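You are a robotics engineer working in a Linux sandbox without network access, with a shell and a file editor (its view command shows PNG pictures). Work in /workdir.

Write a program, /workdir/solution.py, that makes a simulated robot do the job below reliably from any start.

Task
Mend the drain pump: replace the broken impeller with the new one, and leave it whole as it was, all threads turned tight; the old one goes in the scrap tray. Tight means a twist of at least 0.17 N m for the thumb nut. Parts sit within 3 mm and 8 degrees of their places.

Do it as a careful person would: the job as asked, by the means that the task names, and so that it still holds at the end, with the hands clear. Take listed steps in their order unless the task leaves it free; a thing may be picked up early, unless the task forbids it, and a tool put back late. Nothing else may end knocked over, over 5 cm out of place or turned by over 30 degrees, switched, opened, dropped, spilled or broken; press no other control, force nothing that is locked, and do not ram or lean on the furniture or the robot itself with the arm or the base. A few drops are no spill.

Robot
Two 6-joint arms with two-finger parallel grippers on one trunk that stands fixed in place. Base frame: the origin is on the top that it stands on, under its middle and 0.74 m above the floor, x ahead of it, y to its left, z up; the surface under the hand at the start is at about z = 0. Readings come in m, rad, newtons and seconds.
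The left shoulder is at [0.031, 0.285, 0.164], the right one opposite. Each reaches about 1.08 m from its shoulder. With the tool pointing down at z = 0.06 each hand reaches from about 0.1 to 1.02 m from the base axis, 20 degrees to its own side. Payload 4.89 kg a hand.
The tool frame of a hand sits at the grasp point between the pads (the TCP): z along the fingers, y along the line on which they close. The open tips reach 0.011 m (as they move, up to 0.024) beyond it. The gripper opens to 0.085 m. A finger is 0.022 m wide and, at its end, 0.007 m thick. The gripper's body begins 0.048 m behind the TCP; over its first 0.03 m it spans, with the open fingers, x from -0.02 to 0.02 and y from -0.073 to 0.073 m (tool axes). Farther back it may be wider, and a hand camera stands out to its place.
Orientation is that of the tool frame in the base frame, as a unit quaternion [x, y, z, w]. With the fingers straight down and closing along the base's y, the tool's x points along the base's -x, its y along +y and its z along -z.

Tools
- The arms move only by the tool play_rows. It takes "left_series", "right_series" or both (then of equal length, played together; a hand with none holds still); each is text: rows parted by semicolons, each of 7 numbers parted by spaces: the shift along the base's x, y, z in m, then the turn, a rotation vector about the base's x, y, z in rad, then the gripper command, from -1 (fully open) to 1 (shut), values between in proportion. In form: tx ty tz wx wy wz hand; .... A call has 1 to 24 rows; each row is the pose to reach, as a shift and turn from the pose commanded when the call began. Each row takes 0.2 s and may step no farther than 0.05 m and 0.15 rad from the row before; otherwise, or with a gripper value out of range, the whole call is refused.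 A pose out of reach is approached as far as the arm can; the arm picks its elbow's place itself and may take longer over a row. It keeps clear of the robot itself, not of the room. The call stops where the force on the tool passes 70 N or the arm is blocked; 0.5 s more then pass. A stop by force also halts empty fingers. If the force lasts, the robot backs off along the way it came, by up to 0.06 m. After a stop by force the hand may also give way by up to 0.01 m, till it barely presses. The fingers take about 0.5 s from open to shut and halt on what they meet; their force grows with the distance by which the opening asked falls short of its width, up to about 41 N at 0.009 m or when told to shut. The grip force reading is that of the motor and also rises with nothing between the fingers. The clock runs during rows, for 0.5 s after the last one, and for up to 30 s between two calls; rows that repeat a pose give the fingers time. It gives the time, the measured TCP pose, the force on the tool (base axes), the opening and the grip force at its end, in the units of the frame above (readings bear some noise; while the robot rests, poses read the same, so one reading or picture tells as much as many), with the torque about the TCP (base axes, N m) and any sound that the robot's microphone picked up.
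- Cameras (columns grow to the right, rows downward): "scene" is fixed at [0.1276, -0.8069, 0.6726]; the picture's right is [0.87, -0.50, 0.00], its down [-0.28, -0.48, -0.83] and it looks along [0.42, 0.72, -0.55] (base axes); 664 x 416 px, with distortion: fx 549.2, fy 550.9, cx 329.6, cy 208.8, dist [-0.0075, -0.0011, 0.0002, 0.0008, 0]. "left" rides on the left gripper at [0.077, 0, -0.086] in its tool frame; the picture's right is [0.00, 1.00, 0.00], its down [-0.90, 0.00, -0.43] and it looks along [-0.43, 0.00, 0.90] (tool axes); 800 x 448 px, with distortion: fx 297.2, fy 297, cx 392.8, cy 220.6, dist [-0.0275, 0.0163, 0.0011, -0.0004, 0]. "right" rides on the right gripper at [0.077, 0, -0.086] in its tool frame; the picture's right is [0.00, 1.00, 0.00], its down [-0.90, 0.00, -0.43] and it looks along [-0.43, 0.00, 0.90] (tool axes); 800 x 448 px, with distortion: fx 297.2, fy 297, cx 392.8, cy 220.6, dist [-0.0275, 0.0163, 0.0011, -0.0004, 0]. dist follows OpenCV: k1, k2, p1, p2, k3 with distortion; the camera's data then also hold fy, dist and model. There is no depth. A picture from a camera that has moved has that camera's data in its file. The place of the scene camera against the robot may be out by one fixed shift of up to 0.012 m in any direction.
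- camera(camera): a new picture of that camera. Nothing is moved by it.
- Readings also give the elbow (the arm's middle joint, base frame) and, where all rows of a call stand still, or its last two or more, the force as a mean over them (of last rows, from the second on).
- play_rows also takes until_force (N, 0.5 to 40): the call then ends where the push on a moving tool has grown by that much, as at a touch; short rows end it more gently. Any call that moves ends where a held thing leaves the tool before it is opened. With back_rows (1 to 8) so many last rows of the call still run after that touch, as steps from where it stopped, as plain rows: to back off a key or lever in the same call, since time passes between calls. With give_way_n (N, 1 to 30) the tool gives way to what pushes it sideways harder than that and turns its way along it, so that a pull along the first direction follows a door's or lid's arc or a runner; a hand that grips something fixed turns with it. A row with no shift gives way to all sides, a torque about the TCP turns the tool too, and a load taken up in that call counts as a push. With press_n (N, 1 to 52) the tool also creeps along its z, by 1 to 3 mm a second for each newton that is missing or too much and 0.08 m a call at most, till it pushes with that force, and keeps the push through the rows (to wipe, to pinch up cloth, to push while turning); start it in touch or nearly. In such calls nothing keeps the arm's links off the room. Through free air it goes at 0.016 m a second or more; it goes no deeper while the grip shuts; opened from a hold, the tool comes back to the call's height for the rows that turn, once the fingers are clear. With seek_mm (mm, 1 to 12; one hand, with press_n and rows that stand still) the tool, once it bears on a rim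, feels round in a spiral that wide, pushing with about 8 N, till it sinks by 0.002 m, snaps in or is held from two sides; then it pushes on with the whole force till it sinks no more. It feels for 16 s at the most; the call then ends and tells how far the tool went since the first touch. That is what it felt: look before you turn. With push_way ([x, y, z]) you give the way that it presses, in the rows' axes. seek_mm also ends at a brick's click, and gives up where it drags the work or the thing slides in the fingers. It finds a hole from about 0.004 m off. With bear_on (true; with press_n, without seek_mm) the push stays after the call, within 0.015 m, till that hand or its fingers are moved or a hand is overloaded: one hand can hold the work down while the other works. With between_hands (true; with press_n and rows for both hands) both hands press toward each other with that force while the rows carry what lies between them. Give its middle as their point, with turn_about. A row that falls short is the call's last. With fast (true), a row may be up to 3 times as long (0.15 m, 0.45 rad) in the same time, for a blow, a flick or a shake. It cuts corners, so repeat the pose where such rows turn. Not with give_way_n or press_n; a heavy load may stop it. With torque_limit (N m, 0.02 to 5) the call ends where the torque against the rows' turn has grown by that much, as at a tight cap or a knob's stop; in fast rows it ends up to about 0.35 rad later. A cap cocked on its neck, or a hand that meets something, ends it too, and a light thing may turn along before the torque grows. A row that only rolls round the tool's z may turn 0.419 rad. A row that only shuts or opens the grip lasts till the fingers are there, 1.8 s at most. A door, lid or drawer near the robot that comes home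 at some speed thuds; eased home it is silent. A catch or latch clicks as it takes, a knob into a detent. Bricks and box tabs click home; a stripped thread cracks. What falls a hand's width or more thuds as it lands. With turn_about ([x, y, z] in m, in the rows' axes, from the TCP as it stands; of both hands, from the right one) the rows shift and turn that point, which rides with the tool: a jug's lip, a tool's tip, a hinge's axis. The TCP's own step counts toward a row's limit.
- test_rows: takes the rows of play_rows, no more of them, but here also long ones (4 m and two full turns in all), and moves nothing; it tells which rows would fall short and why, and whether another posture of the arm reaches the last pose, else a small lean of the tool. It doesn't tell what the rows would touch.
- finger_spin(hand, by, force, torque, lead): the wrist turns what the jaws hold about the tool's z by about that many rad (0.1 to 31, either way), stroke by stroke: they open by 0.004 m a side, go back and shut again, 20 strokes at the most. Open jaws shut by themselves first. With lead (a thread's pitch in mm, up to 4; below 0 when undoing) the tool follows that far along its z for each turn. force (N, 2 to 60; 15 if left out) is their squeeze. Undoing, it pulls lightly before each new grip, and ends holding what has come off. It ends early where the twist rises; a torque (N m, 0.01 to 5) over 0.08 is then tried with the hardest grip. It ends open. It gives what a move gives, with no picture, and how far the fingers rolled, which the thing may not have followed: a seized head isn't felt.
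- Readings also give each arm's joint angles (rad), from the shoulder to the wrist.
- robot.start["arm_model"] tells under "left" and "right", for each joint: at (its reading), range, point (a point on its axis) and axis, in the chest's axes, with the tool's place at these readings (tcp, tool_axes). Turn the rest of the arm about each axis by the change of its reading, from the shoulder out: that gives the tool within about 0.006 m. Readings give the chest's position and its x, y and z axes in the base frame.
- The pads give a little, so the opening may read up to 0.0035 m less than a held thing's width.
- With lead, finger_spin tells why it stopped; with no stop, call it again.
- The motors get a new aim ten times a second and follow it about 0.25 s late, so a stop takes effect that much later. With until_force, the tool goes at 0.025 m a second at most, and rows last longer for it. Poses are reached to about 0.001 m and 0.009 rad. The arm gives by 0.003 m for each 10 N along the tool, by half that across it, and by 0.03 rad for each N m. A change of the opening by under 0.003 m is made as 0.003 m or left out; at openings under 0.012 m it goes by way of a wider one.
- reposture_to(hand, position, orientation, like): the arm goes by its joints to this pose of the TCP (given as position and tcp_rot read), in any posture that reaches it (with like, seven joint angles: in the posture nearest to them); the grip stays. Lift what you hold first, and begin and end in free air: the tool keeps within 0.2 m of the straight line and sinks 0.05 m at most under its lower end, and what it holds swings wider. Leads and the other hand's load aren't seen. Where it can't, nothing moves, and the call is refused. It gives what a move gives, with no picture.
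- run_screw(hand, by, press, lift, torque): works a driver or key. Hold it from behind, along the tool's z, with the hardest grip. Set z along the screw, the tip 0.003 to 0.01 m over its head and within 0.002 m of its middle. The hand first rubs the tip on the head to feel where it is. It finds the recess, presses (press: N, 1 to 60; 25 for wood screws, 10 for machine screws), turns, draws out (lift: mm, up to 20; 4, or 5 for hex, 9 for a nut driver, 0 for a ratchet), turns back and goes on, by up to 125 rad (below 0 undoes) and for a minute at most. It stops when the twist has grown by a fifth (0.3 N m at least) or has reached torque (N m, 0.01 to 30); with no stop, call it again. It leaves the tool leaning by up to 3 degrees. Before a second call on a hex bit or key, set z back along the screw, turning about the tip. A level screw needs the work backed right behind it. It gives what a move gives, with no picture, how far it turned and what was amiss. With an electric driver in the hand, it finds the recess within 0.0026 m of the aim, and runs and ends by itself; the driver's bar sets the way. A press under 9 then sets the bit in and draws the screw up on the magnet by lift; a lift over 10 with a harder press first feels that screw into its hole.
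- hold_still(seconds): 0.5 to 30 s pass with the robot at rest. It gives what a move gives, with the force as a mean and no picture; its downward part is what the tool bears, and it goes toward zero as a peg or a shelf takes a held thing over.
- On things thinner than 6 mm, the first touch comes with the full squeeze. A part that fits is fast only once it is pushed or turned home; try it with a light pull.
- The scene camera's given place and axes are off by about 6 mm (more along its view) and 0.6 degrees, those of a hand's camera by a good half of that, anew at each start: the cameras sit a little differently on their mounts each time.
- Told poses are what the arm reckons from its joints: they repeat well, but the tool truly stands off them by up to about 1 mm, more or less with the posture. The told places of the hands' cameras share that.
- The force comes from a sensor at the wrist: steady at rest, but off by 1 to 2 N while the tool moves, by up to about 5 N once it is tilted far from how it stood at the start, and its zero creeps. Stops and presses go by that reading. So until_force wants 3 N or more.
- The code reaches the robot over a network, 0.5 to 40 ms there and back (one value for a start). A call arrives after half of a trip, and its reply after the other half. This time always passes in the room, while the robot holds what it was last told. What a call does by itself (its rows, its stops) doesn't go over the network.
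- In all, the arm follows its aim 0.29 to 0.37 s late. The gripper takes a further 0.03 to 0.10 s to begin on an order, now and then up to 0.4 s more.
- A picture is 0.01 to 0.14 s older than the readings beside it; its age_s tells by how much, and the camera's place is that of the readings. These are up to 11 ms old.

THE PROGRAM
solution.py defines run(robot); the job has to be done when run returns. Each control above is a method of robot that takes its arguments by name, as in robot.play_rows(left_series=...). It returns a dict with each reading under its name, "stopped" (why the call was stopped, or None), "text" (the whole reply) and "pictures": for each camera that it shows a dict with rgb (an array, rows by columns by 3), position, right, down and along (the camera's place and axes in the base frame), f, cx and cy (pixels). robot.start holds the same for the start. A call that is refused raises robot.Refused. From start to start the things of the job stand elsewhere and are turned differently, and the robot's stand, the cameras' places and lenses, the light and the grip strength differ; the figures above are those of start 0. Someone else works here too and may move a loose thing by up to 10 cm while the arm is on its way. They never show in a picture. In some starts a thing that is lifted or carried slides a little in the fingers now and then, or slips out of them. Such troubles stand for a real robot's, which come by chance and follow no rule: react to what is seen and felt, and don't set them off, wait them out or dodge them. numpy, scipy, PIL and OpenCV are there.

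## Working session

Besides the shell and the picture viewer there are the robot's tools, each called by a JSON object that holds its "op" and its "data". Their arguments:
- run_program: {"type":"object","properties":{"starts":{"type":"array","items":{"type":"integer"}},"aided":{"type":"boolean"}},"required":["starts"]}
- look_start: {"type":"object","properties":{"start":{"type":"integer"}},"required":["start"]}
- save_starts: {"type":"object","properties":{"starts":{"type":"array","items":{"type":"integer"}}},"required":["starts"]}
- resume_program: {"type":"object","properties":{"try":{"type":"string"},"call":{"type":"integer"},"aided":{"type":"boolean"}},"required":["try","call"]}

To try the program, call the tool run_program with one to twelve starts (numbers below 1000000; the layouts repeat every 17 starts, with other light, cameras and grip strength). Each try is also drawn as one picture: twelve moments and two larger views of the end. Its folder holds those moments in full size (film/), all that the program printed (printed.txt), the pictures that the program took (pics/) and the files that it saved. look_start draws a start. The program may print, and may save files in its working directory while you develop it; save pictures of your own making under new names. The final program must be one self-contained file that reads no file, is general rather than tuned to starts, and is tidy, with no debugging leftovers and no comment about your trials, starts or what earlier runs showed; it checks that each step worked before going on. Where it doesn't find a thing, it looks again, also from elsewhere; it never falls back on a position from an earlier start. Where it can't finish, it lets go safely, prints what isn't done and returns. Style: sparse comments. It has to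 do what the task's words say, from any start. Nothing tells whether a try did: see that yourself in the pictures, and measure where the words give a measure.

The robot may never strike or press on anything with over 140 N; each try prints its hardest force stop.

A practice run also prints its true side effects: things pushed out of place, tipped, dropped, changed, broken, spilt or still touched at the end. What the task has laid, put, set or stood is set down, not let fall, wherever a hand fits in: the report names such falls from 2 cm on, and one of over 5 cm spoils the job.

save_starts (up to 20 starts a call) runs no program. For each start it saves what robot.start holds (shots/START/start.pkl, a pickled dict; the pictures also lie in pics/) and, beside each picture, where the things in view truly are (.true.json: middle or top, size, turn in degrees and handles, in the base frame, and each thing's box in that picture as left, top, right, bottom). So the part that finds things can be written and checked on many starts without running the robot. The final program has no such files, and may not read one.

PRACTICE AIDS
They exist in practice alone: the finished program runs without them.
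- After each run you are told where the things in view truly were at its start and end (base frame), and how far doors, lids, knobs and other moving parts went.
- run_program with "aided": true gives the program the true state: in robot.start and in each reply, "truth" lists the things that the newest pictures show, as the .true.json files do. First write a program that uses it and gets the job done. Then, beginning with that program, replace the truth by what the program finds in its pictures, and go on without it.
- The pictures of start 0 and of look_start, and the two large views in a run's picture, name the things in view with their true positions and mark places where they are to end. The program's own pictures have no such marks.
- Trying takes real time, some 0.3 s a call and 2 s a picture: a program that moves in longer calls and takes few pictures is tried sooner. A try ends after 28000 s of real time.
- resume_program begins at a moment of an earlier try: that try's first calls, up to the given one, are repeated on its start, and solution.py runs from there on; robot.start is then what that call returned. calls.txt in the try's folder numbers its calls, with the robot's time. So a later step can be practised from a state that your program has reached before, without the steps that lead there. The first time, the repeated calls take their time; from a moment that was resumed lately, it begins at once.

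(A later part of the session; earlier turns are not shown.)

```bash
cd /workdir && cat src/g_*.py
```

```text
# ---------------------------------------------------------------- picking up and putting down

class Handling(Bench):
    def surroundings(self, but):
        """The obstacles, and points before and behind the board where the trunk and the leaflet stand."""
        fence = np.mgrid[-0.26:0.17:2j, -0.4:0.4:0.02, 0.1:0.4:0.05].reshape(3, -1).T
        return np.concatenate([self.obstacles(but), self.pump(fence)])

    @staticmethod
    def crowding(aim, opening, points, own=np.zeros((0, 3))):
        distances = distances_from_hand(tool_pose(aim), opening, np.concatenate([points, own]))
        return (3 * np.maximum(1 - distances / (2 * MM), 0).sum() + 0.1 * np.exp(-distances[:len(points)] / 0.005).sum()
                + 100 * max(overreach(aim) - 0.02, 0) + 0.05 * abs(aim[5] - 0.1))

    def possible_grips(self, part):
        """Each as (cost, pinch, aim). Best is a full grip along the part's axis, then one that can set it upright."""
        floor = self.floor(part.pose.p)
        for rank, pinch in enumerate(part.pinches):
            frame = Pose(part.pose(part.middle)) if pinch.rough else part.pose
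            for yaw, pitch in product(pinch.yaws, np.arange(-18, 18) * PI / 18):
                if not wrist_allows(aim_for(frame @ pinch.tool(yaw, pitch))):
                    continue
                cost = 2 * rank + 0.05 * abs(yaw) + 3 * abs(pitch) + 6 * abs(pitch - np.clip(pitch, *LOW_LEAN))
                for shift, depth in product((0, 4.5 * MM, -4.5 * MM, 9 * MM, -9 * MM), (pinch.depth, 3 * MM)):
                    tool = frame @ pinch.tool(yaw, pitch, shift, depth)
                    if self.lowest(tool(hand_model(pinch.width).cloud)) > floor - 0.5 * MM:
                        yield cost + 22 * pinch.rough + 200 * abs(shift) + (depth < pinch.depth), pinch, aim_for(tool)

    def plan_grip(self, part):
        if part.seated:
            part.pinch = part.pinches[0]
            return aim_for(Pose(part.pose.p, self.pump.R) @ part.pinch.tool(part.pinch.yaws[0]))
        points, own = self.surroundings(part), part.pose(part.cloud)
        best, least = None, np.inf
        for cost, pinch, aim in sorted(self.possible_grips(part), key=lambda grip: grip[0]):
            if cost >= least:
                break
            cost += self.crowding(aim, pinch.opening, points, own)
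            for _, missed in part.misses:
                cost += 4 * np.exp(-np.sum(((aim - missed) / np.repeat([0.01, 0.3], 3)) ** 2))
            if cost < least:
                part.pinch, best, least = pinch, aim, cost
        if best is None:
            raise Stuck(f"the {part.name} lies so that it cannot be gripped")
        return best

    def overhang(self, part, hover):
        """How far behind the hover the hand has to come down to pass by what stands over a part on the floor."""
        points, distance = self.obstacles(part), 0.0
        while distance < 0.13 and self.over_floor(part, part.pose) < 0.02:
            way = hover + distance * backward(hover) + np.arange(1, 15)[:, None] * 0.01 * HIGHER
            if all(distances_from_hand(tool_pose(stop), part.pinch.opening, points).min() > 3 * MM for stop in way):
                break
            distance += 0.02
        return distance

    def back_out(self):
        return not self.way_in or self.hand.feel(self.hand.aim + self.way_in * backward(self.hand.aim), 10, 5 * MM)

    def shut_from_hover(self, part, aim, clear):
        """Look once more, go in and shut the fingers. True if they grip the part."""
        hand, before, back = self.hand, part.pose, backward(aim)
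        if not self.sighted(part):
            return False
        shift, turn = part.pose.p - before.p, wrap(Pose(R=part.pose.R @ before.R.T).yaw, part.period)
        if np.linalg.norm(shift) > 8 * MM or abs(turn) > 0.2 or abs(part.pose.tilt - before.tilt) > 0.1:
            return False
        aim = np.r_[part.pose.p + turn_z(turn) @ (aim[:3] - before.p), aim[3:5], aim[5] + turn]
        hand.catch_up()
        hand.move(aim + (clear + 0.004) * back)
        hand.tare()
        if hand.feel(aim, 6, 4 * MM) or (hand.aim - aim) @ back < 1.5 * MM:
            if part.pinch.rough:
                hand.play([(hand.aim, 0.0)] * 8, give_way_n=4)
                hand.catch_up()
            hand.set_opening(0)
            if self.grips(part):
                return True
            hand.set_opening(part.pinch.opening)
        hand.move(aim + (clear + 0.012) * back, step=0.01)
        part.lost, part.seated = True, False
        return False

    def close_on(self, part, aim):
        """Come in by the aim and grip the part; without a grip, go back out."""
        opening, back = part.pinch.opening, backward(aim)
        clear = finger_reach(opening) - tool_pose(aim).inverse()(part.pose(part.cloud))[:, 2].min()
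        hover = aim + (clear + 0.012) * back
        self.way_in = self.overhang(part, hover)
        way = [hover + self.way_in * back, hover] if self.way_in else [hover]
        self.travel(way[0])
        if not self.hand.move(*way, opening=opening, step=0.01, until_force=10):
            part.lost, part.seated = True, False
        elif self.shut_from_hover(part, aim, clear):
            self.way_in += (clear + 0.012) * (self.way_in > 0)
            return True
        self.back_out()
        return False

    def grasp(self, part):
        """Shut the fingers on the part, where it is seen to be just before."""
        for _ in range(10):
            if part.lost:
                self.search(part)
            aim, place = self.plan_grip(part), part.pose.p
            with suppress(Again):
                self.look_down_on(place, aim[5])
                if self.sighted(part):
                    aim, place = self.plan_grip(part), part.pose.p
                    if self.close_on(part, aim):
                        return
            part.misses.append((place, aim))
        raise Stuck(f"the {part.name} could not be gripped")

    def hold(self, part):
        """Note how the part, still at rest, lies in the shut fingers."""
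        if part.pinch.rough:
            part.in_hand = part.pinch.tool(0).inverse() @ Pose(-part.middle)
        else:
            view = self.look()
            part.in_hand = view.tool.inverse() @ fit([view], part.model, part.pose, FLAT, self.blockers(part))
        self.held = part

    def lift(self, part):
        """Draw the part clear of what it rests on. False if it is held fast."""
        way = 4 * MM + part.lead_in * (self.over_floor(part, part.pose) > 5 * MM and not self.way_in)
        free = self.hand.feel(self.hand.aim + way * HIGHER, 6.5, 3 * MM) and self.back_out()
        self.check_grip()
        part.seated = part.seated and not free
        return free

    def let_go(self):
        part, self.held = self.held, None
        part.pose = self.hand.tool @ part.in_hand
        self.hand.set_opening(part.pinch.opening)
        self.hand.move(self.hand.aim + 0.03 * backward(self.hand.aim), step=0.02)

    def follow_slide(self, view):
        """Measure the held part anew if it has slid or turned in the fingers."""
        part, axes = self.held, view.tool.R
        before = view.tool @ part.in_hand
        if part.pinch.rough:
            return

        def fitted(guess, freedom):
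            x, z, tilt, turn = guess
            start = before.nudged(np.array([x * MM, 0, z * MM, 0, tilt, 0]), axes) @ Pose(R=turn_z(turn))
            return fit([view], part.model, start, np.array(freedom) * np.repeat([MM, 1], 3), axes=axes)

        choices = [(before, 0), (fitted((0, 0, 0, 0), (0, 0.5, 1.5, 0, 0, 0)), 0.05)]
        for turn in np.arange(-5, 6) * 0.08 if part.model in (IMPELLER, HOUSING) else [0]:
            turned = fitted((0, 0, 0, turn), (0, 0.5, 1.5, 0, 0, 0.05))
            if abs((before.inverse() @ turned).yaw) > 0.05:
                choices.append((turned, 0.055))
            for slide in ((0, 0, 0), (0, 4, 0), (0, 8, 0), (3, 2, 0), (-3, 2, 0), (0, 2, 0.15), (0, 2, -0.15)):
                pose = fitted((*slide, turn), (2, 0.3, 2, 0.003, 0.05, 0.03))
                choices.append((pose, 0.14 + 0.7 * (before.inverse() @ pose).tilt + 0.1 * abs(turn)))
        pose = best_first((support([view], part.model, pose) - doubt, pose) for pose, doubt in choices)[0][1]
        part.in_hand = view.tool.inverse() @ pose

    def carry(self, aim):
        """Bring the load over the aim, no higher than it takes to clear what stands on the way."""
        part, tops = self.held, np.full((200, 400), self.level + 0.028)

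        def cells(points):
            return tuple((points[:, :2] / (5 * MM) + (0, 200)).astype(int).T)

        points = self.obstacles(part)
        np.maximum.at(tops, cells(points), points[:, 2])
        tops = ndimage.maximum_filter(tops, 5) + 0.009
        bulk = np.concatenate([hand_model(part.pinch.width).cloud, part.in_hand(part.cloud)])
        start, end = self.hand.aim * (1 - HIGHER), aim * (1 - HIGHER)
        way = np.linspace(start, end, row_count(start, end, 0.02) + 1)
        needed = [(tops[cells(points)] - points[:, 2]).max() for points in (tool_pose(stop)(bulk) for stop in way)]
        needed = ndimage.maximum_filter1d(needed, 3)
        way[:, 2] = np.minimum(np.maximum.accumulate(needed), np.maximum.accumulate(needed[::-1])[::-1])
        if abs(way[0, 2] - self.hand.aim[2]) > 1.5 * MM:
            self.go(way[0], step=0.025)
        self.go(*way[1:], step=0.025)

    def aim_to_put(self, part, target):
        """The handiest aim that brings the held part to the target; nuts and impellers may be turned there."""
        turns = np.arange(0, 2 * PI - 0.01, part.period) if part.period < PI else [0]
        aims = [aim_for(Pose(target.p, turn_z(turn) @ target.R) @ part.in_hand.inverse()) for turn in turns]
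        return min(aims, key=lambda aim: abs(aim[5] - 0.2))

    def resting(self, part, position, lean, yaw):
        """The aim at which the held part is over the position and it, or else a fingertip, meets the floor."""
        aim = np.r_[0, 0, 0, lean, yaw]
        tool = tool_pose(aim)
        load = tool @ part.in_hand
        lowest = min(load(part.cloud)[:, 2].min(), tool(hand_model(part.pinch.width).cloud)[:, 2].min() + MM)
        aim[:3] = *(position - load.p)[:2], self.floor(position) - lowest
        return aim

    def free_place(self, part, shunned):
        """An aim that stands the held part as upright as can be on the near half of the board, with room around it."""
        up = DOWN @ part.in_hand.R[:, 2]
        lean = np.clip((np.arcsin(up[1]), -np.arctan2(up[0], up[2])), -MOST_LEAN, MOST_LEAN)
        while lean[1] < LOW_LEAN[0]:
            load = tool_pose(self.resting(part, self.pump((-0.13, 0, 0)), lean, 0)) @ part.in_hand
            if self.over_floor(part, load) < MM:
                break
            lean[1] += 0.05
        yaws = [self.aim_to_put(part, self.pump)[5]] if np.abs(lean).max() < 0.2 else (PI / 2, -PI / 2)
        points = self.surroundings(part)
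        others = cKDTree(np.concatenate([self.obstacles(part), *shunned])[:, :2])
        places, room = [], 0.036 if part.squarely_held else 0.08
        for x, y, yaw in product((-0.13, -0.11, -0.09, -0.07), np.arange(-0.335, 0.34, 0.015), yaws):
            aim = self.resting(part, self.pump((x, y, 0)), lean, yaw)
            cloud = (tool_pose(aim) @ part.in_hand)(part.cloud)
            foot = self.pump.inverse()(cloud[cloud[:, 2] < cloud[:, 2].min() + 3 * MM])[:, :2]
            if (foot > BOARD[0] + 0.012).all() and (foot < BOARD[1] - 0.012).all():
                cramped = max(room - others.query(cloud[:, :2])[0].min(), 0)
                places.append((200 * (cramped + overreach(aim)) + 10 * np.hypot(x + 0.12, y - part.aside), aim))
        places.sort(key=lambda place: place[0])
        return min(places[:40], key=lambda place: place[0] + self.crowding(place[1], part.pinch.opening, points))[1]

    def set_down(self, part, aim):
        """Lower the held part to the aim and let go. False if something was in the way."""
        hand, doubt = self.hand, 0.012 * part.pinch.rough
        self.go(np.r_[aim[:2], min(hand.aim[2], aim[2] + 0.04), aim[3:]], step=0.02)
        if hand.feel(aim + (0.008 + doubt) * HIGHER, step=4 * MM):
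            hand.feel(aim - (0.006 + doubt) * HIGHER)
        self.check_grip()
        if hand.aim[2] > aim[2] + 4 * MM + doubt:
            self.follow_slide(self.look())
            if hand.aim[2] > self.resting(part, (hand.tool @ part.in_hand).p, aim[3:5], aim[5])[2] + 4 * MM:
                return False
        self.let_go()
        part.misses, part.lost = [], part.pinch.rough or part.pose.tilt > 0.15
        if not part.lost:
            part.pose = upright(*part.pose.p[:2], self.floor(part.pose.p), part.pose.yaw)
        return True

    def park(self, part):
        shunned = []
        aim = self.free_place(part, shunned)
        for _ in range(8):
            self.carry(aim)
            view = self.look()
            self.note_moves(view)
            self.follow_slide(view)
            before, aim = aim, self.free_place(part, shunned)
            if np.abs((aim - before) * (1 - HIGHER) / np.repeat([8 * MM, 0.2], 3)).max() < 1:
                if self.set_down(part, aim):
                    return
                shunned.append((tool_pose(aim) @ part.in_hand)(part.cloud))
                aim = self.free_place(part, shunned)
        raise Stuck(f"there is no free place for the {part.name}")

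    def lay_aside(self, part):
        self.park(part)
        if part.lost:
            raise Again(f"the {part.name} does not stand upright yet")

    def scrap(self, part):
        for _ in range(6):
            if self.tray.lost:
                self.search(self.tray)
            points = self.surroundings(part)
            aim = min((self.resting(part, self.tray.pose.p, (0, 0), yaw) for yaw in np.arange(-3, 6) * PI / 6),
                      key=lambda aim: self.crowding(aim, part.pinch.opening, points))
            self.carry(aim)
            view, before = self.look(), self.tray.pose.p
            self.follow_slide(view)
            if not self.spot(view, self.tray):
                self.tray.lost = True
            elif (np.linalg.norm(self.tray.pose.p - before) < 0.012
                  and self.set_down(part, self.resting(part, self.tray.pose.p, (0, 0), aim[5]))):
                self.travel(self.hand.aim)
                for thing in (self.tray, part):
                    if not self.sighted(thing):
                        self.search(thing)
                if not self.in_tray(part.pose.p):
                    raise Again("the broken impeller is not in the tray")
                return
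        raise Stuck("the broken impeller could not be laid in the tray")

    # ------------------------------------------------------------ seating a part

    def seat_aim(self, part, over):
        seat = self.pump @ part.seat.raised(over)
        if part is self.plate:
            seat.p[:2] += 0.4 * (self.housing.pose.p - seat.p)[:2]
        return self.aim_to_put(part, seat)

    def insert(self, part, over=0.0):
        """Lower the held part to this height over its seat, and keep hold of it."""
        hand, clear = self.hand, part.lead_in - over + 4 * MM
        for _ in range(3):
            if not part.squarely_held:
                break
            self.carry(self.seat_aim(part, over))
            view = self.look()
            self.follow_slide(view)
            if not self.measure_pump([view]):
                self.find_pump()
                continue
            if not part.squarely_held:
                break
            aim = self.seat_aim(part, over)
            hand.catch_up()
            self.go(np.r_[aim[:2], hand.aim[2], aim[3:]], aim + clear * HIGHER, step=0.015)
            for _ in range(3):
                hand.feel(np.r_[hand.aim[:2], aim[2] - 5 * MM, hand.aim[3:]])
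                self.check_grip()
                if hand.aim[2] < aim[2] + 2.5 * MM:
                    return
                hand.press(10, seek_mm=3)
                hand.press(1)
                self.check_grip()
            hand.feel(hand.aim + clear * HIGHER, 12, 3 * MM)
        self.park(part)
        raise Again(f"the {part.name} needs a better grip")

    def leave_seated(self, part, over=0.0):
        self.let_go()
        self.put_on_seat(part, over)
        self.travel(self.hand.aim)
        views = [self.look()]
        if not (self.measure_pump(views) and self.sits(views, part)):
            part.lost, part.seated = True, False
            self.search(part)
            if not part.seated or part.over_seat > over + 2.5 * MM:
                raise Again(f"the {part.name} does not sit on the pump")

    def is_fast(self, part):
        """Try the gripped part with a light pull, read at rest."""
        for _ in range(7):
            self.hand.move(self.hand.aim + MM * HIGHER)
            if self.hand.push < -3.5:
                return self.grips(part)
        return False
```

```bash
cd /workdir && cat src/a_*.py src/d_*.py src/e_*.py
```

```text
"""Replace the impeller of the drain pump.

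The right hand does the work and finds everything with its own camera, by fitting
solid models of the parts to the edges in its pictures. The left hand holds the motor
down while the old impeller is pulled.
"""
from contextlib import suppress
from functools import lru_cache
from itertools import product

import cv2
import numpy as np
from scipy import ndimage
from scipy.optimize import least_squares
from scipy.spatial import cKDTree
from scipy.spatial.transform import Rotation

PI = np.pi
MM = 0.001
UP = np.array([0.0, 0.0, 1.0])


def turn_z(angle):
    return Rotation.from_rotvec([0, 0, angle]).as_matrix()


def turn_y(angle):
    return Rotation.from_rotvec([0, angle, 0]).as_matrix()


def wrap(angle, period=2 * PI):
    return (angle + period / 2) % period - period / 2


def unit(v):
    return v / np.maximum(np.linalg.norm(v, axis=-1, keepdims=True), 1e-12)


def best_first(rated):
    return sorted(rated, key=lambda pair: -pair[0])


class Pose:
    def __init__(self, p=(0, 0, 0), R=None):
        self.p = np.array(p, float)
        self.R = np.eye(3) if R is None else np.array(R, float)

    def __call__(self, points):
        return np.asarray(points, float) @ self.R.T + self.p

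    def __matmul__(self, other):
        return Pose(self(other.p), self.R @ other.R)

    def inverse(self):
        return Pose(-self.p @ self.R, self.R.T)

    def raised(self, dz):
        return Pose(self.p + dz * UP, self.R)

    def nudged(self, change, axes=np.eye(3)):
        """Shifted along and turned about the axes by the six numbers."""
        return Pose(self.p + axes @ change[:3], Rotation.from_rotvec(axes @ change[3:]).as_matrix() @ self.R)

    @property
    def yaw(self):
        return np.arctan2(-self.R[0, 1], self.R[1, 1])

    @property
    def tilt(self):
        return np.arccos(np.clip(self.R[2, 2], -1, 1))


def upright(x, y, z, yaw=0.0):
    return Pose((x, y, z), turn_z(yaw))


# ---------------------------------------------------------------- moving a hand
# An aim is (x, y, z, lean about x, lean about y, yaw); its yaw may run past half a turn.

DOWN = np.diag([-1.0, 1.0, -1.0])
HIGHER = np.array([0, 0, 1.0, 0, 0, 0])


def tool_pose(aim):
    return Pose(aim[:3], turn_z(aim[5]) @ Rotation.from_rotvec([aim[3], aim[4], 0]).as_matrix() @ DOWN)


def aim_for(tool, near_yaw=0.6):
    turn = tool.R @ DOWN
    quat = Rotation.from_matrix(turn).as_quat()
    yaw = near_yaw + wrap(2 * np.arctan2(quat[2], quat[3]) - near_yaw)
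    return np.r_[tool.p, Rotation.from_matrix(turn_z(-yaw) @ turn).as_rotvec()[:2], yaw]


def backward(aim):
    return np.r_[-tool_pose(aim).R[:, 2], 0, 0, 0]


def plumb(position, yaw):
    return np.r_[position, 0, 0, yaw]


def row_count(start, end, step):
    change = end - start
    return max(1, int(np.ceil(max(np.linalg.norm(change[:3]) / step, np.linalg.norm(change[3:]) / 0.135))))


class Hand:
    def __init__(self, robot, side):
        self.robot, self.side, self.reply = robot, side, robot.start
        self.opening = self.gap if self.read("finger_force") < 5 else 0.0
        self.catch_up()
        self.tare()

    def read(self, name):
        return np.array(self.reply[f"{self.side}_{name}"], float)

    @property
    def gap(self):
        return float(self.read("finger_gap"))

    def tare(self):
        """Take the zero of push and twist; the hand has to rest in free air."""
        self.zero = self.read("ft_force")[2], self.read("moment")[2]

    @property
    def push(self):
        """How hard the tool bears down; below zero it pulls up."""
        return self.read("ft_force")[2] - self.zero[0]

    @property
    def twist(self):
        return self.read("moment")[2] - self.zero[1]

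    @property
    def tool(self):
        return Pose(self.read("position"), Rotation.from_quat(self.read("tcp_rot")).as_matrix())

    @property
    def middle_yaw(self):
        """The yaw at which the wrist is in the middle of its range."""
        return self.read("joint angles")[0] * (1 if self.side == "right" else -1)

    def measured(self):
        wrist = self.read("joint angles")[6] * (1 if self.side == "right" else -1)
        return aim_for(self.tool, self.middle_yaw - wrist)

    def catch_up(self):
        """Count further moves from where the tool really is."""
        self.aim = self.measured()

    def play(self, steps, **options):
        """Play (aim, opening) steps as one call. True if the last aim was reached."""
        start, rows = tool_pose(self.aim), []
        for aim, opening in steps:
            turn = Rotation.from_matrix(tool_pose(aim).R @ start.R.T).as_rotvec()
            if abs(turn[2] - (aim[5] - self.aim[5])) > PI:
                turn -= 2 * PI * unit(turn)
            row = (*(aim[:3] - start.p), *turn, np.clip(1 - 2 * opening / 0.085, -1, 1))
            rows.append(" ".join(f"{value:.5f}" for value in row))
        self.reply = self.robot.play_rows(**{f"{self.side}_series": ";".join(rows)}, **options)
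        self.aim, self.opening = steps[-1]
        error = np.abs(self.measured() - self.aim)
        give = 0.45 * MM * np.linalg.norm(self.read("ft_force"))
        reached = not self.reply["stopped"] and error[:3].max() < 4 * MM + give and error[3:].max() < 0.1
        if not reached or "press_n" in options:
            self.catch_up()
        return reached

    def move(self, *aims, opening=None, step=0.04, **options):
        opening = self.opening if opening is None else opening
        way = []
        for start, end in zip((self.aim, *aims), aims):
            way += list(np.linspace(start, end, row_count(start, end, step) + 1)[1:])
        steps = [(aim, opening) for aim in (*way, way[-1])]
        return all(self.play(steps[k:k + 21], **options) for k in range(0, len(steps), 21))

    def feel(self, aim, force=5.0, step=2 * MM):
        """Move slowly until something is touched. True if nothing was."""
        return self.move(aim, step=step, until_force=force)

    def press(self, force, rows=6, **options):
        self.play([(self.aim, self.opening)] * rows, press_n=force, **options)

    def set_opening(self, opening):
        self.play([(self.aim, opening)] * 2)

    def rolling(self, angle, rise, opening):
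        count = max(1, int(np.ceil(abs(angle) / 0.41)))
        return [(self.aim + np.array([0, 0, rise, 0, 0, angle]) * k / count, opening) for k in range(1, count + 1)]

    def regrip(self, yaw, opening):
        back = self.rolling(yaw - self.aim[5], 0, opening)
        return self.play([(self.aim, opening)] * 2 + back + [back[-1]] * 2 + [(back[-1][0], 0.0)])


# ---------------------------------------------------------------- the parts

class Stuck(Exception):
    """The job cannot go on."""


    """A part was lost or would not go in, and has to be taken anew."""


def persist(action, tries=12):
    for left in reversed(range(tries)):
        try:
            return action()
        except Again as trouble:
            if not left:
                raise Stuck(trouble)
            print(f"Trying again: {trouble}.")


def circle(radius, z, at=(0, 0)):
    angle = np.arange(8) * PI / 4
    return np.c_[at[0] + radius * np.cos(angle), at[1] + radius * np.sin(angle), np.full(8, z)] * MM


def lies(*tilts):
    """Upright, and tipped by each (tilt, the sides it may tip to)."""
    return [np.eye(3), *(turn_y(tilt) @ turn_z(side) for tilt, sides in tilts for side in sides)]


class Pinch:
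    """A way to grip a part, in mm: the level on its axis, its width there, how far the
    fingertips pass that level, the opening to come in with, and the hand's yaws.
    A rough one takes the part round its middle however it lies; it serves to get it out of a corner."""

    def __init__(self, level, width, depth, opening, yaws, rough=False):
        self.level, self.width, self.depth, self.opening = np.array([level, width, depth, opening]) * MM
        self.yaws, self.rough = yaws, rough

    def tool(self, yaw, pitch=0.0, shift=0.0, depth=None):
        back = finger_reach(self.width) - (depth or self.depth)
        return tool_pose(np.array([0, 0, self.level, 0, pitch, yaw])) @ Pose((shift, 0, -back))


class Part:
    """Sizes are given in mm. colour: limits of red against blue and against green, compared with the mat;
    period: the turn after which it looks the same; lead_in: the height over its seat at which it first meets
    the pump; play: how it can shift and turn on its seat; aside: how far left of the pump it is best laid down."""

    def __init__(self, name, model, colour, face, period, lies, pinches=(None,), seat=(0, 0, 0), lead_in=0,
                 play=(0, 0, 0), least_support=0.48, aside=250):
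        self.name, self.model, self.colour, self.face, self.period = name, model, colour, face, period
        self.lies, self.pinches, self.least_support, self.cloud = lies, pinches, least_support, model.cloud
        self.seat, self.lead_in, self.aside = Pose(np.array(seat) * MM), lead_in * MM, aside * MM
        self.play = np.array([play[0] * MM, play[0] * MM, play[1] * MM, 0, 0, play[2]])
        self.middle, self.radius = self.cloud.mean(axis=0), np.hypot(*self.cloud[:, :2].T).max()
        self.cell = 1.5 * MM if self.radius < 0.03 else 2 * MM
        self.pose, self.lost, self.seated, self.over_seat = None, True, False, 0.0
        self.pinch, self.in_hand, self.misses = pinches[0], None, []

    def seen_at(self, pose):
        """Take the pose; of those that look the same, the one nearest to the last."""
        last = pose if self.pose is None else self.pose
        turns = [pose.R @ turn_z(turn) for turn in np.arange(0, 2 * PI - 0.01, self.period)]
        self.pose, self.lost = Pose(pose.p, max(turns, key=lambda turn: np.trace(turn @ last.R.T))), False

    @property
    def squarely_held(self):
        return self.pinch is self.pinches[0] and self.in_hand.tilt > PI - 0.08


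GREY = ((-0.35, -0.2), (0.35, 0.25))
BRASS = ((0.5, -0.1), (3.0, 0.6))
BROWN = ((0.35, 0.08), (3.0, 0.7))
RED = ((0.5, 0.55), (4.0, 4.0))
QUARTERS = np.arange(4) * PI / 2
ALL_ROUND = np.arange(-11, 13) * PI / 12


def thumb_nut(side):
    return Part(f"{'left' if side > 0 else 'right'} thumb nut", NUT, BRASS, circle(8, 12), PI / 18,
                lies(*((tilt, [0]) for tilt in (0.4, 0.84, PI / 2, 2.6, PI))),
                [Pinch(11, 24.8, 7.6, 34, np.arange(12) * PI / 6), Pinch(0, 16, 5, 36, ALL_ROUND, rough=True)],
                (0, side * STUD_Y, 100), 14, (0, 1, 0), aside=side * 35)


def clamp_plate():
    return Part("clamp plate", PLATE, GREY, circle(8, 4, (0, 38)), PI,
                lies((0.2, QUARTERS[:2]), (0.45, QUARTERS[:2]), (0.8, QUARTERS[:2]), (PI, [0])),
                [Pinch(7, 47.9, 4.5, 60, (PI / 2, -PI / 2))], (0, 0, 96), 33, (1, 1, 0.02), aside=160)


def housing():
    return Part("housing", HOUSING, GREY, circle(26, 28), 2 * PI,
                lies((0.3, QUARTERS), (0.7, QUARTERS), (PI / 2, range(-2, 3)), (2.13, (-2, 2)), (PI, [0])),
                [Pinch(52, 32, 10.5, 48, np.roll(np.arange(-5, 11) * PI / 12, -5)),
                 Pinch(20, 72, 6, 85, ALL_ROUND)],
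                (0, 0, 62), 12, (1, 0.3, 0.03), 0.5, aside=-150)


def impeller(name, colour, least_support):
    return Part(name, IMPELLER, colour, circle(4, 20), PI / 2,
                lies((0.4, (0, PI / 4)), (1.0, [PI / 4]), (PI / 2, [PI / 4]), (2.2, [PI / 4]), (PI, [0])),
                [Pinch(21, 14.8, 4.5, 26, PI / 2 + np.arange(8) * PI / 4), Pinch(7, 42, 5, 54, QUARTERS),
                 Pinch(0, 15, 5, 56, ALL_ROUND, rough=True)],
                (0, 0, 64), 13, (0, 0, 0.2), least_support)


BOARD_HEIGHT = 0.009
BOARD = np.array([[-0.18, -0.39], [0.12, 0.39]])  # from the pump's axis
TRAY_FLOOR = 4 * MM
FOOT = np.array([48, 68, 3]) * MM
LOOK_HEIGHT = 0.2
MOST_LEAN = np.array([0.45, 0.97])
LOW_LEAN = (-0.62, 0.97)  # about y, next to the floor, where the camera is in the way
SHOULDER = (0.031, -0.285)
ARM_BASES = (((0.06, -0.42), 0.28), ((0.06, 0.42), 0.33))  # and how near the right hand can work to each
FLAT = np.array([3 * MM, 3 * MM, 0, 0, 0, 0.05])
LOOSE = np.array([4 * MM, 4 * MM, 3 * MM, 0.2, 0.2, 0.3])
MOUNT_ERROR = np.repeat([4 * MM, 0.007], 3)

HELPER_OPENING = 0.06
SNAP = 3.5 * MM  # the impeller slides onto the shaft to about here, then has to be pressed
PITCH = 1 * MM
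THREAD = 6.1 * MM
STROKE = 2.62  # half the wrist's swing
TIGHT = 0.3


def within_reach(place):
    for base, near in ARM_BASES:
        place = base + unit(place - base) * max(near, np.linalg.norm(place - base))
    return place


def overreach(aim):
    wrist = tool_pose(aim)((0, 0, -0.22))[:2]
    return np.linalg.norm(within_reach(wrist) - wrist)


def wrist_allows(aim):
    x, y = aim[:2] - SHOULDER
    return abs(aim[5] - np.arctan2(y, x)) < 2.4 and (np.abs(aim[3:5]) <= MOST_LEAN).all()
```

```bash
cd /workdir && cat src/f_*.py
```

```text
# ---------------------------------------------------------------- finding things

class Bench:
    """The hands and what is known about the things on the board."""

    def __init__(self, robot):
        self.robot = robot
        self.hand, self.helper = Hand(robot, "right"), Hand(robot, "left")
        self.nuts, self.plate, self.housing = [thumb_nut(side) for side in SIDES], clamp_plate(), housing()
        self.old, self.new = impeller("broken impeller", BROWN, 0.45), impeller("new impeller", GREY, 0.48)
        self.tray = Part("scrap tray", TRAY, RED, circle(28, 4), PI, lies(), least_support=0.4)
        self.cover = [self.housing, self.plate, *self.nuts]
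        self.parts = [*self.cover, self.old, self.new, self.tray]
        self.mount, self.mat_tint, self.pump, self.held, self.way_in = Pose(), np.zeros(2), None, None, 0.0

    @property
    def level(self):
        return BOARD_HEIGHT if self.pump is None else self.pump.p[2]

    def look(self):
        picture = self.robot.camera(camera="right")["pictures"]["right"]
        return View(picture, self.hand.tool, self.hand.gap, self.mount)

    def standing(self, but=None):
        return [p for p in self.parts if not p.lost and p is not but and p is not self.held]

    def hand_blockers(self):
        held = [(self.held.model, self.hand.tool @ self.held.in_hand)] if self.held else []
        return [(hand_model(self.helper.gap), self.helper.tool), *held]

    def blockers(self, but):
        return [(MOTOR, self.pump), *((p.model, p.pose) for p in self.standing(but)), *self.hand_blockers()]

    def obstacles(self, but):
        return np.concatenate([self.pump(MOTOR.cloud), *(p.pose(p.cloud) for p in self.standing(but))])

    def in_tray(self, position):
        return not self.tray.lost and (np.abs(self.tray.pose.inverse()(position)[:2]) < (0.052, 0.042)).all()

    def floor(self, position):
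        offset = self.pump.inverse()(position)[:2]
        on_board = (np.clip(offset, *BOARD) == offset).all()
        return self.level + TRAY_FLOOR * self.in_tray(position) - BOARD_HEIGHT * (not on_board)

    def lowest(self, points):
        """The least height of the points, where the pump's foot counts as floor."""
        over_foot = (np.abs(self.pump.inverse()(points)[:, :2]) < FOOT[:2]).all(axis=1)
        return (points[:, 2] - FOOT[2] * over_foot).min()

    def over_floor(self, part, pose):
        return self.lowest(pose(part.cloud)) - (self.level if part is self.tray else self.floor(pose.p))

    def put_on_seat(self, part, over=0.0):
        seat = self.pump @ part.seat.raised(over)
        if part.model is IMPELLER and part.pose is not None:
            seat.R = turn_z(part.pose.yaw)
        part.pose, part.lost, part.seated, part.over_seat = seat, False, True, over

    def go(self, *aims, **options):
        reached = self.hand.move(*aims, **options)
        self.check_grip()
        if not reached:
            raise Again("the hand did not get there")

    def travel(self, aim, height=LOOK_HEIGHT):
        """Rise, cross over and stop above the aim."""
        here, there = self.hand.aim.copy(), aim.copy()
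        there[2] = self.level + height
        here[2] = max(here[2], there[2])
        for stop in (here, np.r_[there[:2], here[2], there[3:]], there):
            if np.abs(stop - self.hand.aim).max() > 1.5 * MM:
                self.go(stop)

    def look_down_on(self, position, yaw, height=LOOK_HEIGHT):
        place = np.clip(position[:2], (0.24, -0.5), (self.pump.p[0] + 0.09, 0.3))
        self.travel(plumb((*within_reach(place), 0), yaw), height)

    def grips(self, part):
        excess = self.hand.gap - part.pinch.width
        return excess > -3 * MM and (part.pinch.rough or excess < 3 * MM)

    def check_grip(self):
        part, hand = self.held, self.hand
        if part and hand.gap < part.pinch.width - 4 * MM:
            part.pose, part.lost, part.seated = hand.tool @ part.in_hand, True, False
            self.held = None
            hand.set_opening(0)
            if hand.gap > 2 * MM:  # the fingers have shut on something else, such as the spout or a stud
                hand.feel(hand.aim * (1 - HIGHER), step=3 * MM)
                hand.set_opening(part.pinch.opening)
            raise Again(f"the {part.name} slipped from the fingers")

    # ------------------------------------------------------------ the pump

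    def whole_pump(self):
        return Group((MOTOR, Pose()), *((p.model, p.seat.raised(p.over_seat)) for p in self.cover if p.seated))

    def match_pump(self, view, centre, span):
        whole, blockers = self.whole_pump(), self.hand_blockers()
        centre, freedom = np.r_[centre[:2], self.level], FLAT + span[2] * HIGHER
        poses = [fit([view], whole, pose, freedom, blockers) for pose in matches(
            [view], whole, 2 * PI, lies(), centre - span, centre + span, blockers, cell=2.5 * MM)]
        return best_first((support([view], whole, pose, blockers), pose) for pose in poses)[0]

    def find_pump(self):
        for x, y in ((0.36, -0.05), (0.36, -0.3), (0.36, 0.2), (0.3, -0.15), (0.45, -0.15)):
            self.travel(plumb((x, y, 0), 0), 0.3)
            view = self.look()
            borne, pose = self.match_pump(view, (x, y), (0.18, 0.35, 0))
            if borne > 0.33:
                self.pump = pose
                for part in self.parts:
                    if part.seated:
                        self.put_on_seat(part, part.over_seat)
                mat = pose(np.mgrid[-0.16:0.1:12j, -0.36:0.36:25j, 0:0:1j].reshape(3, -1).T)
                self.mat_tint = view.tint(mat[view.shows(mat, self.hand_blockers())])
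                return view
        raise Stuck("the pump was not found")

    def fit_mount(self, views):
        """Fit the camera's mount and the whole pump to views from all sides. True if they all agree."""
        whole, blockers = self.whole_pump(), self.hand_blockers()
        points, freedom = whole.cloud[::40], FLAT + 2 * MM * HIGHER
        seen = [view.project(self.match_pump(view, self.pump.p, (0.025, 0.025, 0.011))[1](points)) for view in views]

        def state(numbers):
            return self.mount.nudged(numbers[:6] * MOUNT_ERROR), self.pump.nudged(numbers[6:] * freedom)

        def misfit(numbers):
            mount, pump = state(numbers)
            return np.concatenate([numbers, *((view.project(pump(points), view.told @ mount) - pixels).ravel()
                                              for view, pixels in zip(views, seen))])

        def arrange(numbers):
            mount, pump = state(numbers)
            return [view.told @ mount for view in views], [(whole, pump)]

        rough = least_squares(misfit, np.zeros(12), loss="cauchy", f_scale=2).x
        self.mount, self.pump = state(adjust(views, arrange, rough, blockers, (4, 3, 3, 2, 2, 1.5, 1.5)))
        for view in views:
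            view.camera = view.told @ self.mount
        return min(support([view], whole, self.pump, blockers) for view in views) > 0.35

    def calibrate(self):
        """Learn how the camera really sits on the hand. Gives a view of the whole board."""
        self.mount, self.pump = Pose(), None
        views = [self.find_pump()]
        x, y, z = self.pump.p
        for aim in (plumb((x, y, z + 0.19), -PI / 2), (x + 0.03, y, z + 0.2, 0, 0.45, 0),
                    (x - 0.04, y, z + 0.175, 0, -0.5, 0), *(plumb((x, y, z + 0.19), yaw) for yaw in QUARTERS[:3])):
            self.go(np.array(aim))
            views.append(self.look())
        if not self.fit_mount(views):
            raise Again("the pump does not look as expected")
        for part in self.cover:
            self.put_on_seat(part)
        return views[0]

    def measure_pump(self, views):
        """Fit the pump with all that sits on it. True if the pictures bear it out."""
        seated, blockers = [p for p in self.standing() if p.seated], self.hand_blockers()
        for part in seated:
            self.put_on_seat(part, part.over_seat)
        offsets = [self.pump.inverse() @ p.pose for p in seated]
        freedom = np.array([FLAT, *(p.play for p in seated)])
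        free = freedom > 0

        def arrange(numbers):
            changes = freedom.copy()
            changes[free] *= numbers
            pump = self.pump.nudged(changes[0])
            poses = [pump @ offset.nudged(change) for offset, change in zip(offsets, changes[1:])]
            return [view.camera for view in views], [(MOTOR, pump), *zip((p.model for p in seated), poses)]

        bodies = arrange(adjust(views, arrange, np.zeros(free.sum()), blockers, (5, 3, 2, 2, 1.5)))[1]
        pump = bodies[0][1]
        if support(views, Group(*((model, pump.inverse() @ pose) for model, pose in bodies)), pump, blockers) < 0.45:
            return False
        self.pump = pump
        for part, (_, pose) in zip(seated, bodies[1:]):
            part.pose = pose
        return True

    def sits(self, views, part):
        return support(views, part.model, part.pose, self.blockers(part)) > part.least_support - 0.1

    # ------------------------------------------------------------ loose things

    def could_be(self, views, part, pose):
        """Whether the thing there has the part's colour, which a glint may hide in some views, and is no other."""
        face, blockers = pose(part.face), self.blockers(part)
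        shown = [(view, face[view.shows(face, blockers)]) for view in views]
        tints = [view.tint(points) - self.mat_tint for view, points in shown if len(points) > 2]
        alike = sum((tint > part.colour[0]).all() and (tint < part.colour[1]).all() for tint in tints)
        middle, twins = pose(part.middle), [p for p in self.standing(part) if p.model is part.model]
        return (2 * alike >= max(len(tints), 1)
                and all(np.linalg.norm(middle - twin.pose(twin.middle)) > 0.014 for twin in twins)
                and not MOTOR.contains(self.pump.inverse()(middle)))

    def floor_matches(self, views, part, lies, centre, span, count, depth=0.0):
        low, high = np.r_[centre[:2] - span, self.level - depth], np.r_[centre[:2] + span, self.level + 0.1 * MM]
        poses = matches(views, part.model, part.period, lies, low, high, self.blockers(part), count, part.cell)
        return [pose.raised(-self.over_floor(part, pose)) for pose in poses]

    def spot(self, view, part, centre=None, span=(0.12, 0.12)):
        """Look for a loose part at its last place, or upright somewhere around. True if it is there."""
        blockers, poses = self.blockers(part), []
        if part.lost or part.pose.tilt < 0.01:
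            poses = self.floor_matches([view], part, lies(), part.pose.p if centre is None else centre, span, 6)
            poses = [fit([view], part.model, pose, FLAT, blockers) for pose in poses]
            poses = [pose for pose in poses if self.could_be([view], part, pose)]
        if not part.lost:
            poses.append(fit([view], part.model, part.pose, FLAT, blockers))
        supports = [support([view], part.model, pose, blockers) for pose in poses]
        if max(supports, default=0) < part.least_support:
            return False
        part.seen_at(poses[np.argmax(supports)])
        return True

    def screened(self, view, part):
        face = part.pose(part.face)
        return (view.shows(face) & ~view.shows(face, self.blockers(part))).mean() > 0.25

    def sighted(self, part):
        """Take a picture and measure the part in it; if its place is in sight but empty, it counts as lost."""
        view = self.look()
        if not (self.measure_pump([view]) if part.seated else self.spot(view, part) or self.screened(view, part)):
            part.lost, part.seated = True, False
        return not part.lost

    def note_moves(self, view):
        """Follow the loose things that should be in this picture."""
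        for part in self.standing():
            blockers = self.blockers(part)
            if (not part.seated and view.shows(part.pose(part.face), blockers).all()
                    and support([view], part.model, part.pose, blockers) < part.least_support):
                self.spot(view, part)

    def views_around(self, centre):
        views = []
        for yaw in (-PI / 2, 0, PI / 2, 2.3):
            self.look_down_on(centre - 0.06 * turn_z(yaw)[:, 0], yaw, 0.22)
            views.append(self.look())
        return views

    def rated(self, views, part, start, tilting=False):
        """Fit the part from this start. Gives how well that is borne out, and the pose."""
        blockers, aloft = self.blockers(part), self.over_floor(part, start) > MM
        pose = fit(views, part.model, start, LOOSE * (1, 1, aloft or tilting, tilting, tilting, 1), blockers)
        height = self.over_floor(part, pose)
        if height < -2.5 * MM or not self.could_be(views, part, pose):
            return 0.0, pose
        misses = sum(np.linalg.norm(pose.p - place) < 5 * MM for place, _ in part.misses)
        merit = support(views, part.model, pose, blockers) - 0.07 * tilting - 0.03 * misses
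        return merit, pose.raised(-height * (height < 2.5 * MM))

    def hunt(self, views, part, centre, span):
        """The best rated pose of a part that may lie in any way, on the floor or on the pump."""
        on_floor, on_pump = self.floor_matches(views, part, part.lies, centre, span, 3, BOARD_HEIGHT), []
        low = np.maximum(self.pump.p + (-0.075, -0.085, 0.003), np.r_[centre[:2] - span, 0])
        high = np.minimum(self.pump.p + (0.06, 0.085, 0.13), np.r_[centre[:2] + span, 1])
        if part is not self.tray and (low < high).all():
            on_pump = matches(views, part.model, part.period, part.lies, low, high, self.blockers(part), 2, part.cell)
        found, leads = [], []
        for starts, count in ((on_floor, 2), (on_pump, 3)):
            ratings = best_first(self.rated(views, part, start) for start in starts)
            found += ratings
            for _, pose in ratings:
                apart = all(np.linalg.norm(pose(part.middle) - lead(part.middle)) > 0.02 for lead in leads)
                if apart and len(leads) < count:
                    leads.append(pose)
        if part.radius < 0.03:  # small parts show too few edges to tell their lie at once
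            for lead, lie, yaw in product(leads, part.lies, np.arange(16) * PI / 8):
                start = Pose(lead(part.middle) - turn_z(yaw) @ lie @ part.middle, turn_z(yaw) @ lie)
                start = start.raised(self.over_floor(part, lead) - self.over_floor(part, start))
                found.append(self.rated(views, part, start))
        found = best_first(found)[:6]
        return best_first(found + [self.rated(views, part, pose, tilting=True) for _, pose in found])[0]

    def note_found(self, part, pose):
        part.seen_at(pose)
        offset = (self.pump @ part.seat).inverse() @ pose
        aligned = part.model is IMPELLER or abs(wrap(offset.yaw, part.period)) < 0.1
        if (part is not self.tray and aligned and pose.tilt < 0.05
                and np.hypot(*offset.p[:2]) < 2.5 * MM and -3 * MM < offset.p[2] < 8 * MM):
            self.put_on_seat(part, max(offset.p[2], 0))

    def search(self, part):
        """Look for a lost part around its last place, then all over the board and beside it."""
        places = [self.pump((x, y, 0)) for y in (0, -0.25, 0.25, -0.4, 0.4) for x in (-0.13, 0.05)]
        found = []
        for centre in [part.pose.p] * (part.pose is not None) + places:
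            views = self.views_around(centre)
            if np.abs(centre - self.pump.p)[:2].max() < 0.12 and not self.measure_pump(views):
                self.find_pump()
            merit, pose = self.hunt(views, part, centre, 0.15)
            if merit > part.least_support - 0.1 and np.abs(pose.p - centre)[:2].max() > 0.06:
                merit, pose = self.hunt(self.views_around(pose.p), part, pose.p, 0.04)
            found.append((merit, pose))
            if merit > part.least_support + 0.03:
                break
        merit, pose = best_first(found)[0]
        if merit < part.least_support - 0.06:
            raise Stuck(f"the {part.name} was not found")
        self.note_found(part, pose)
```

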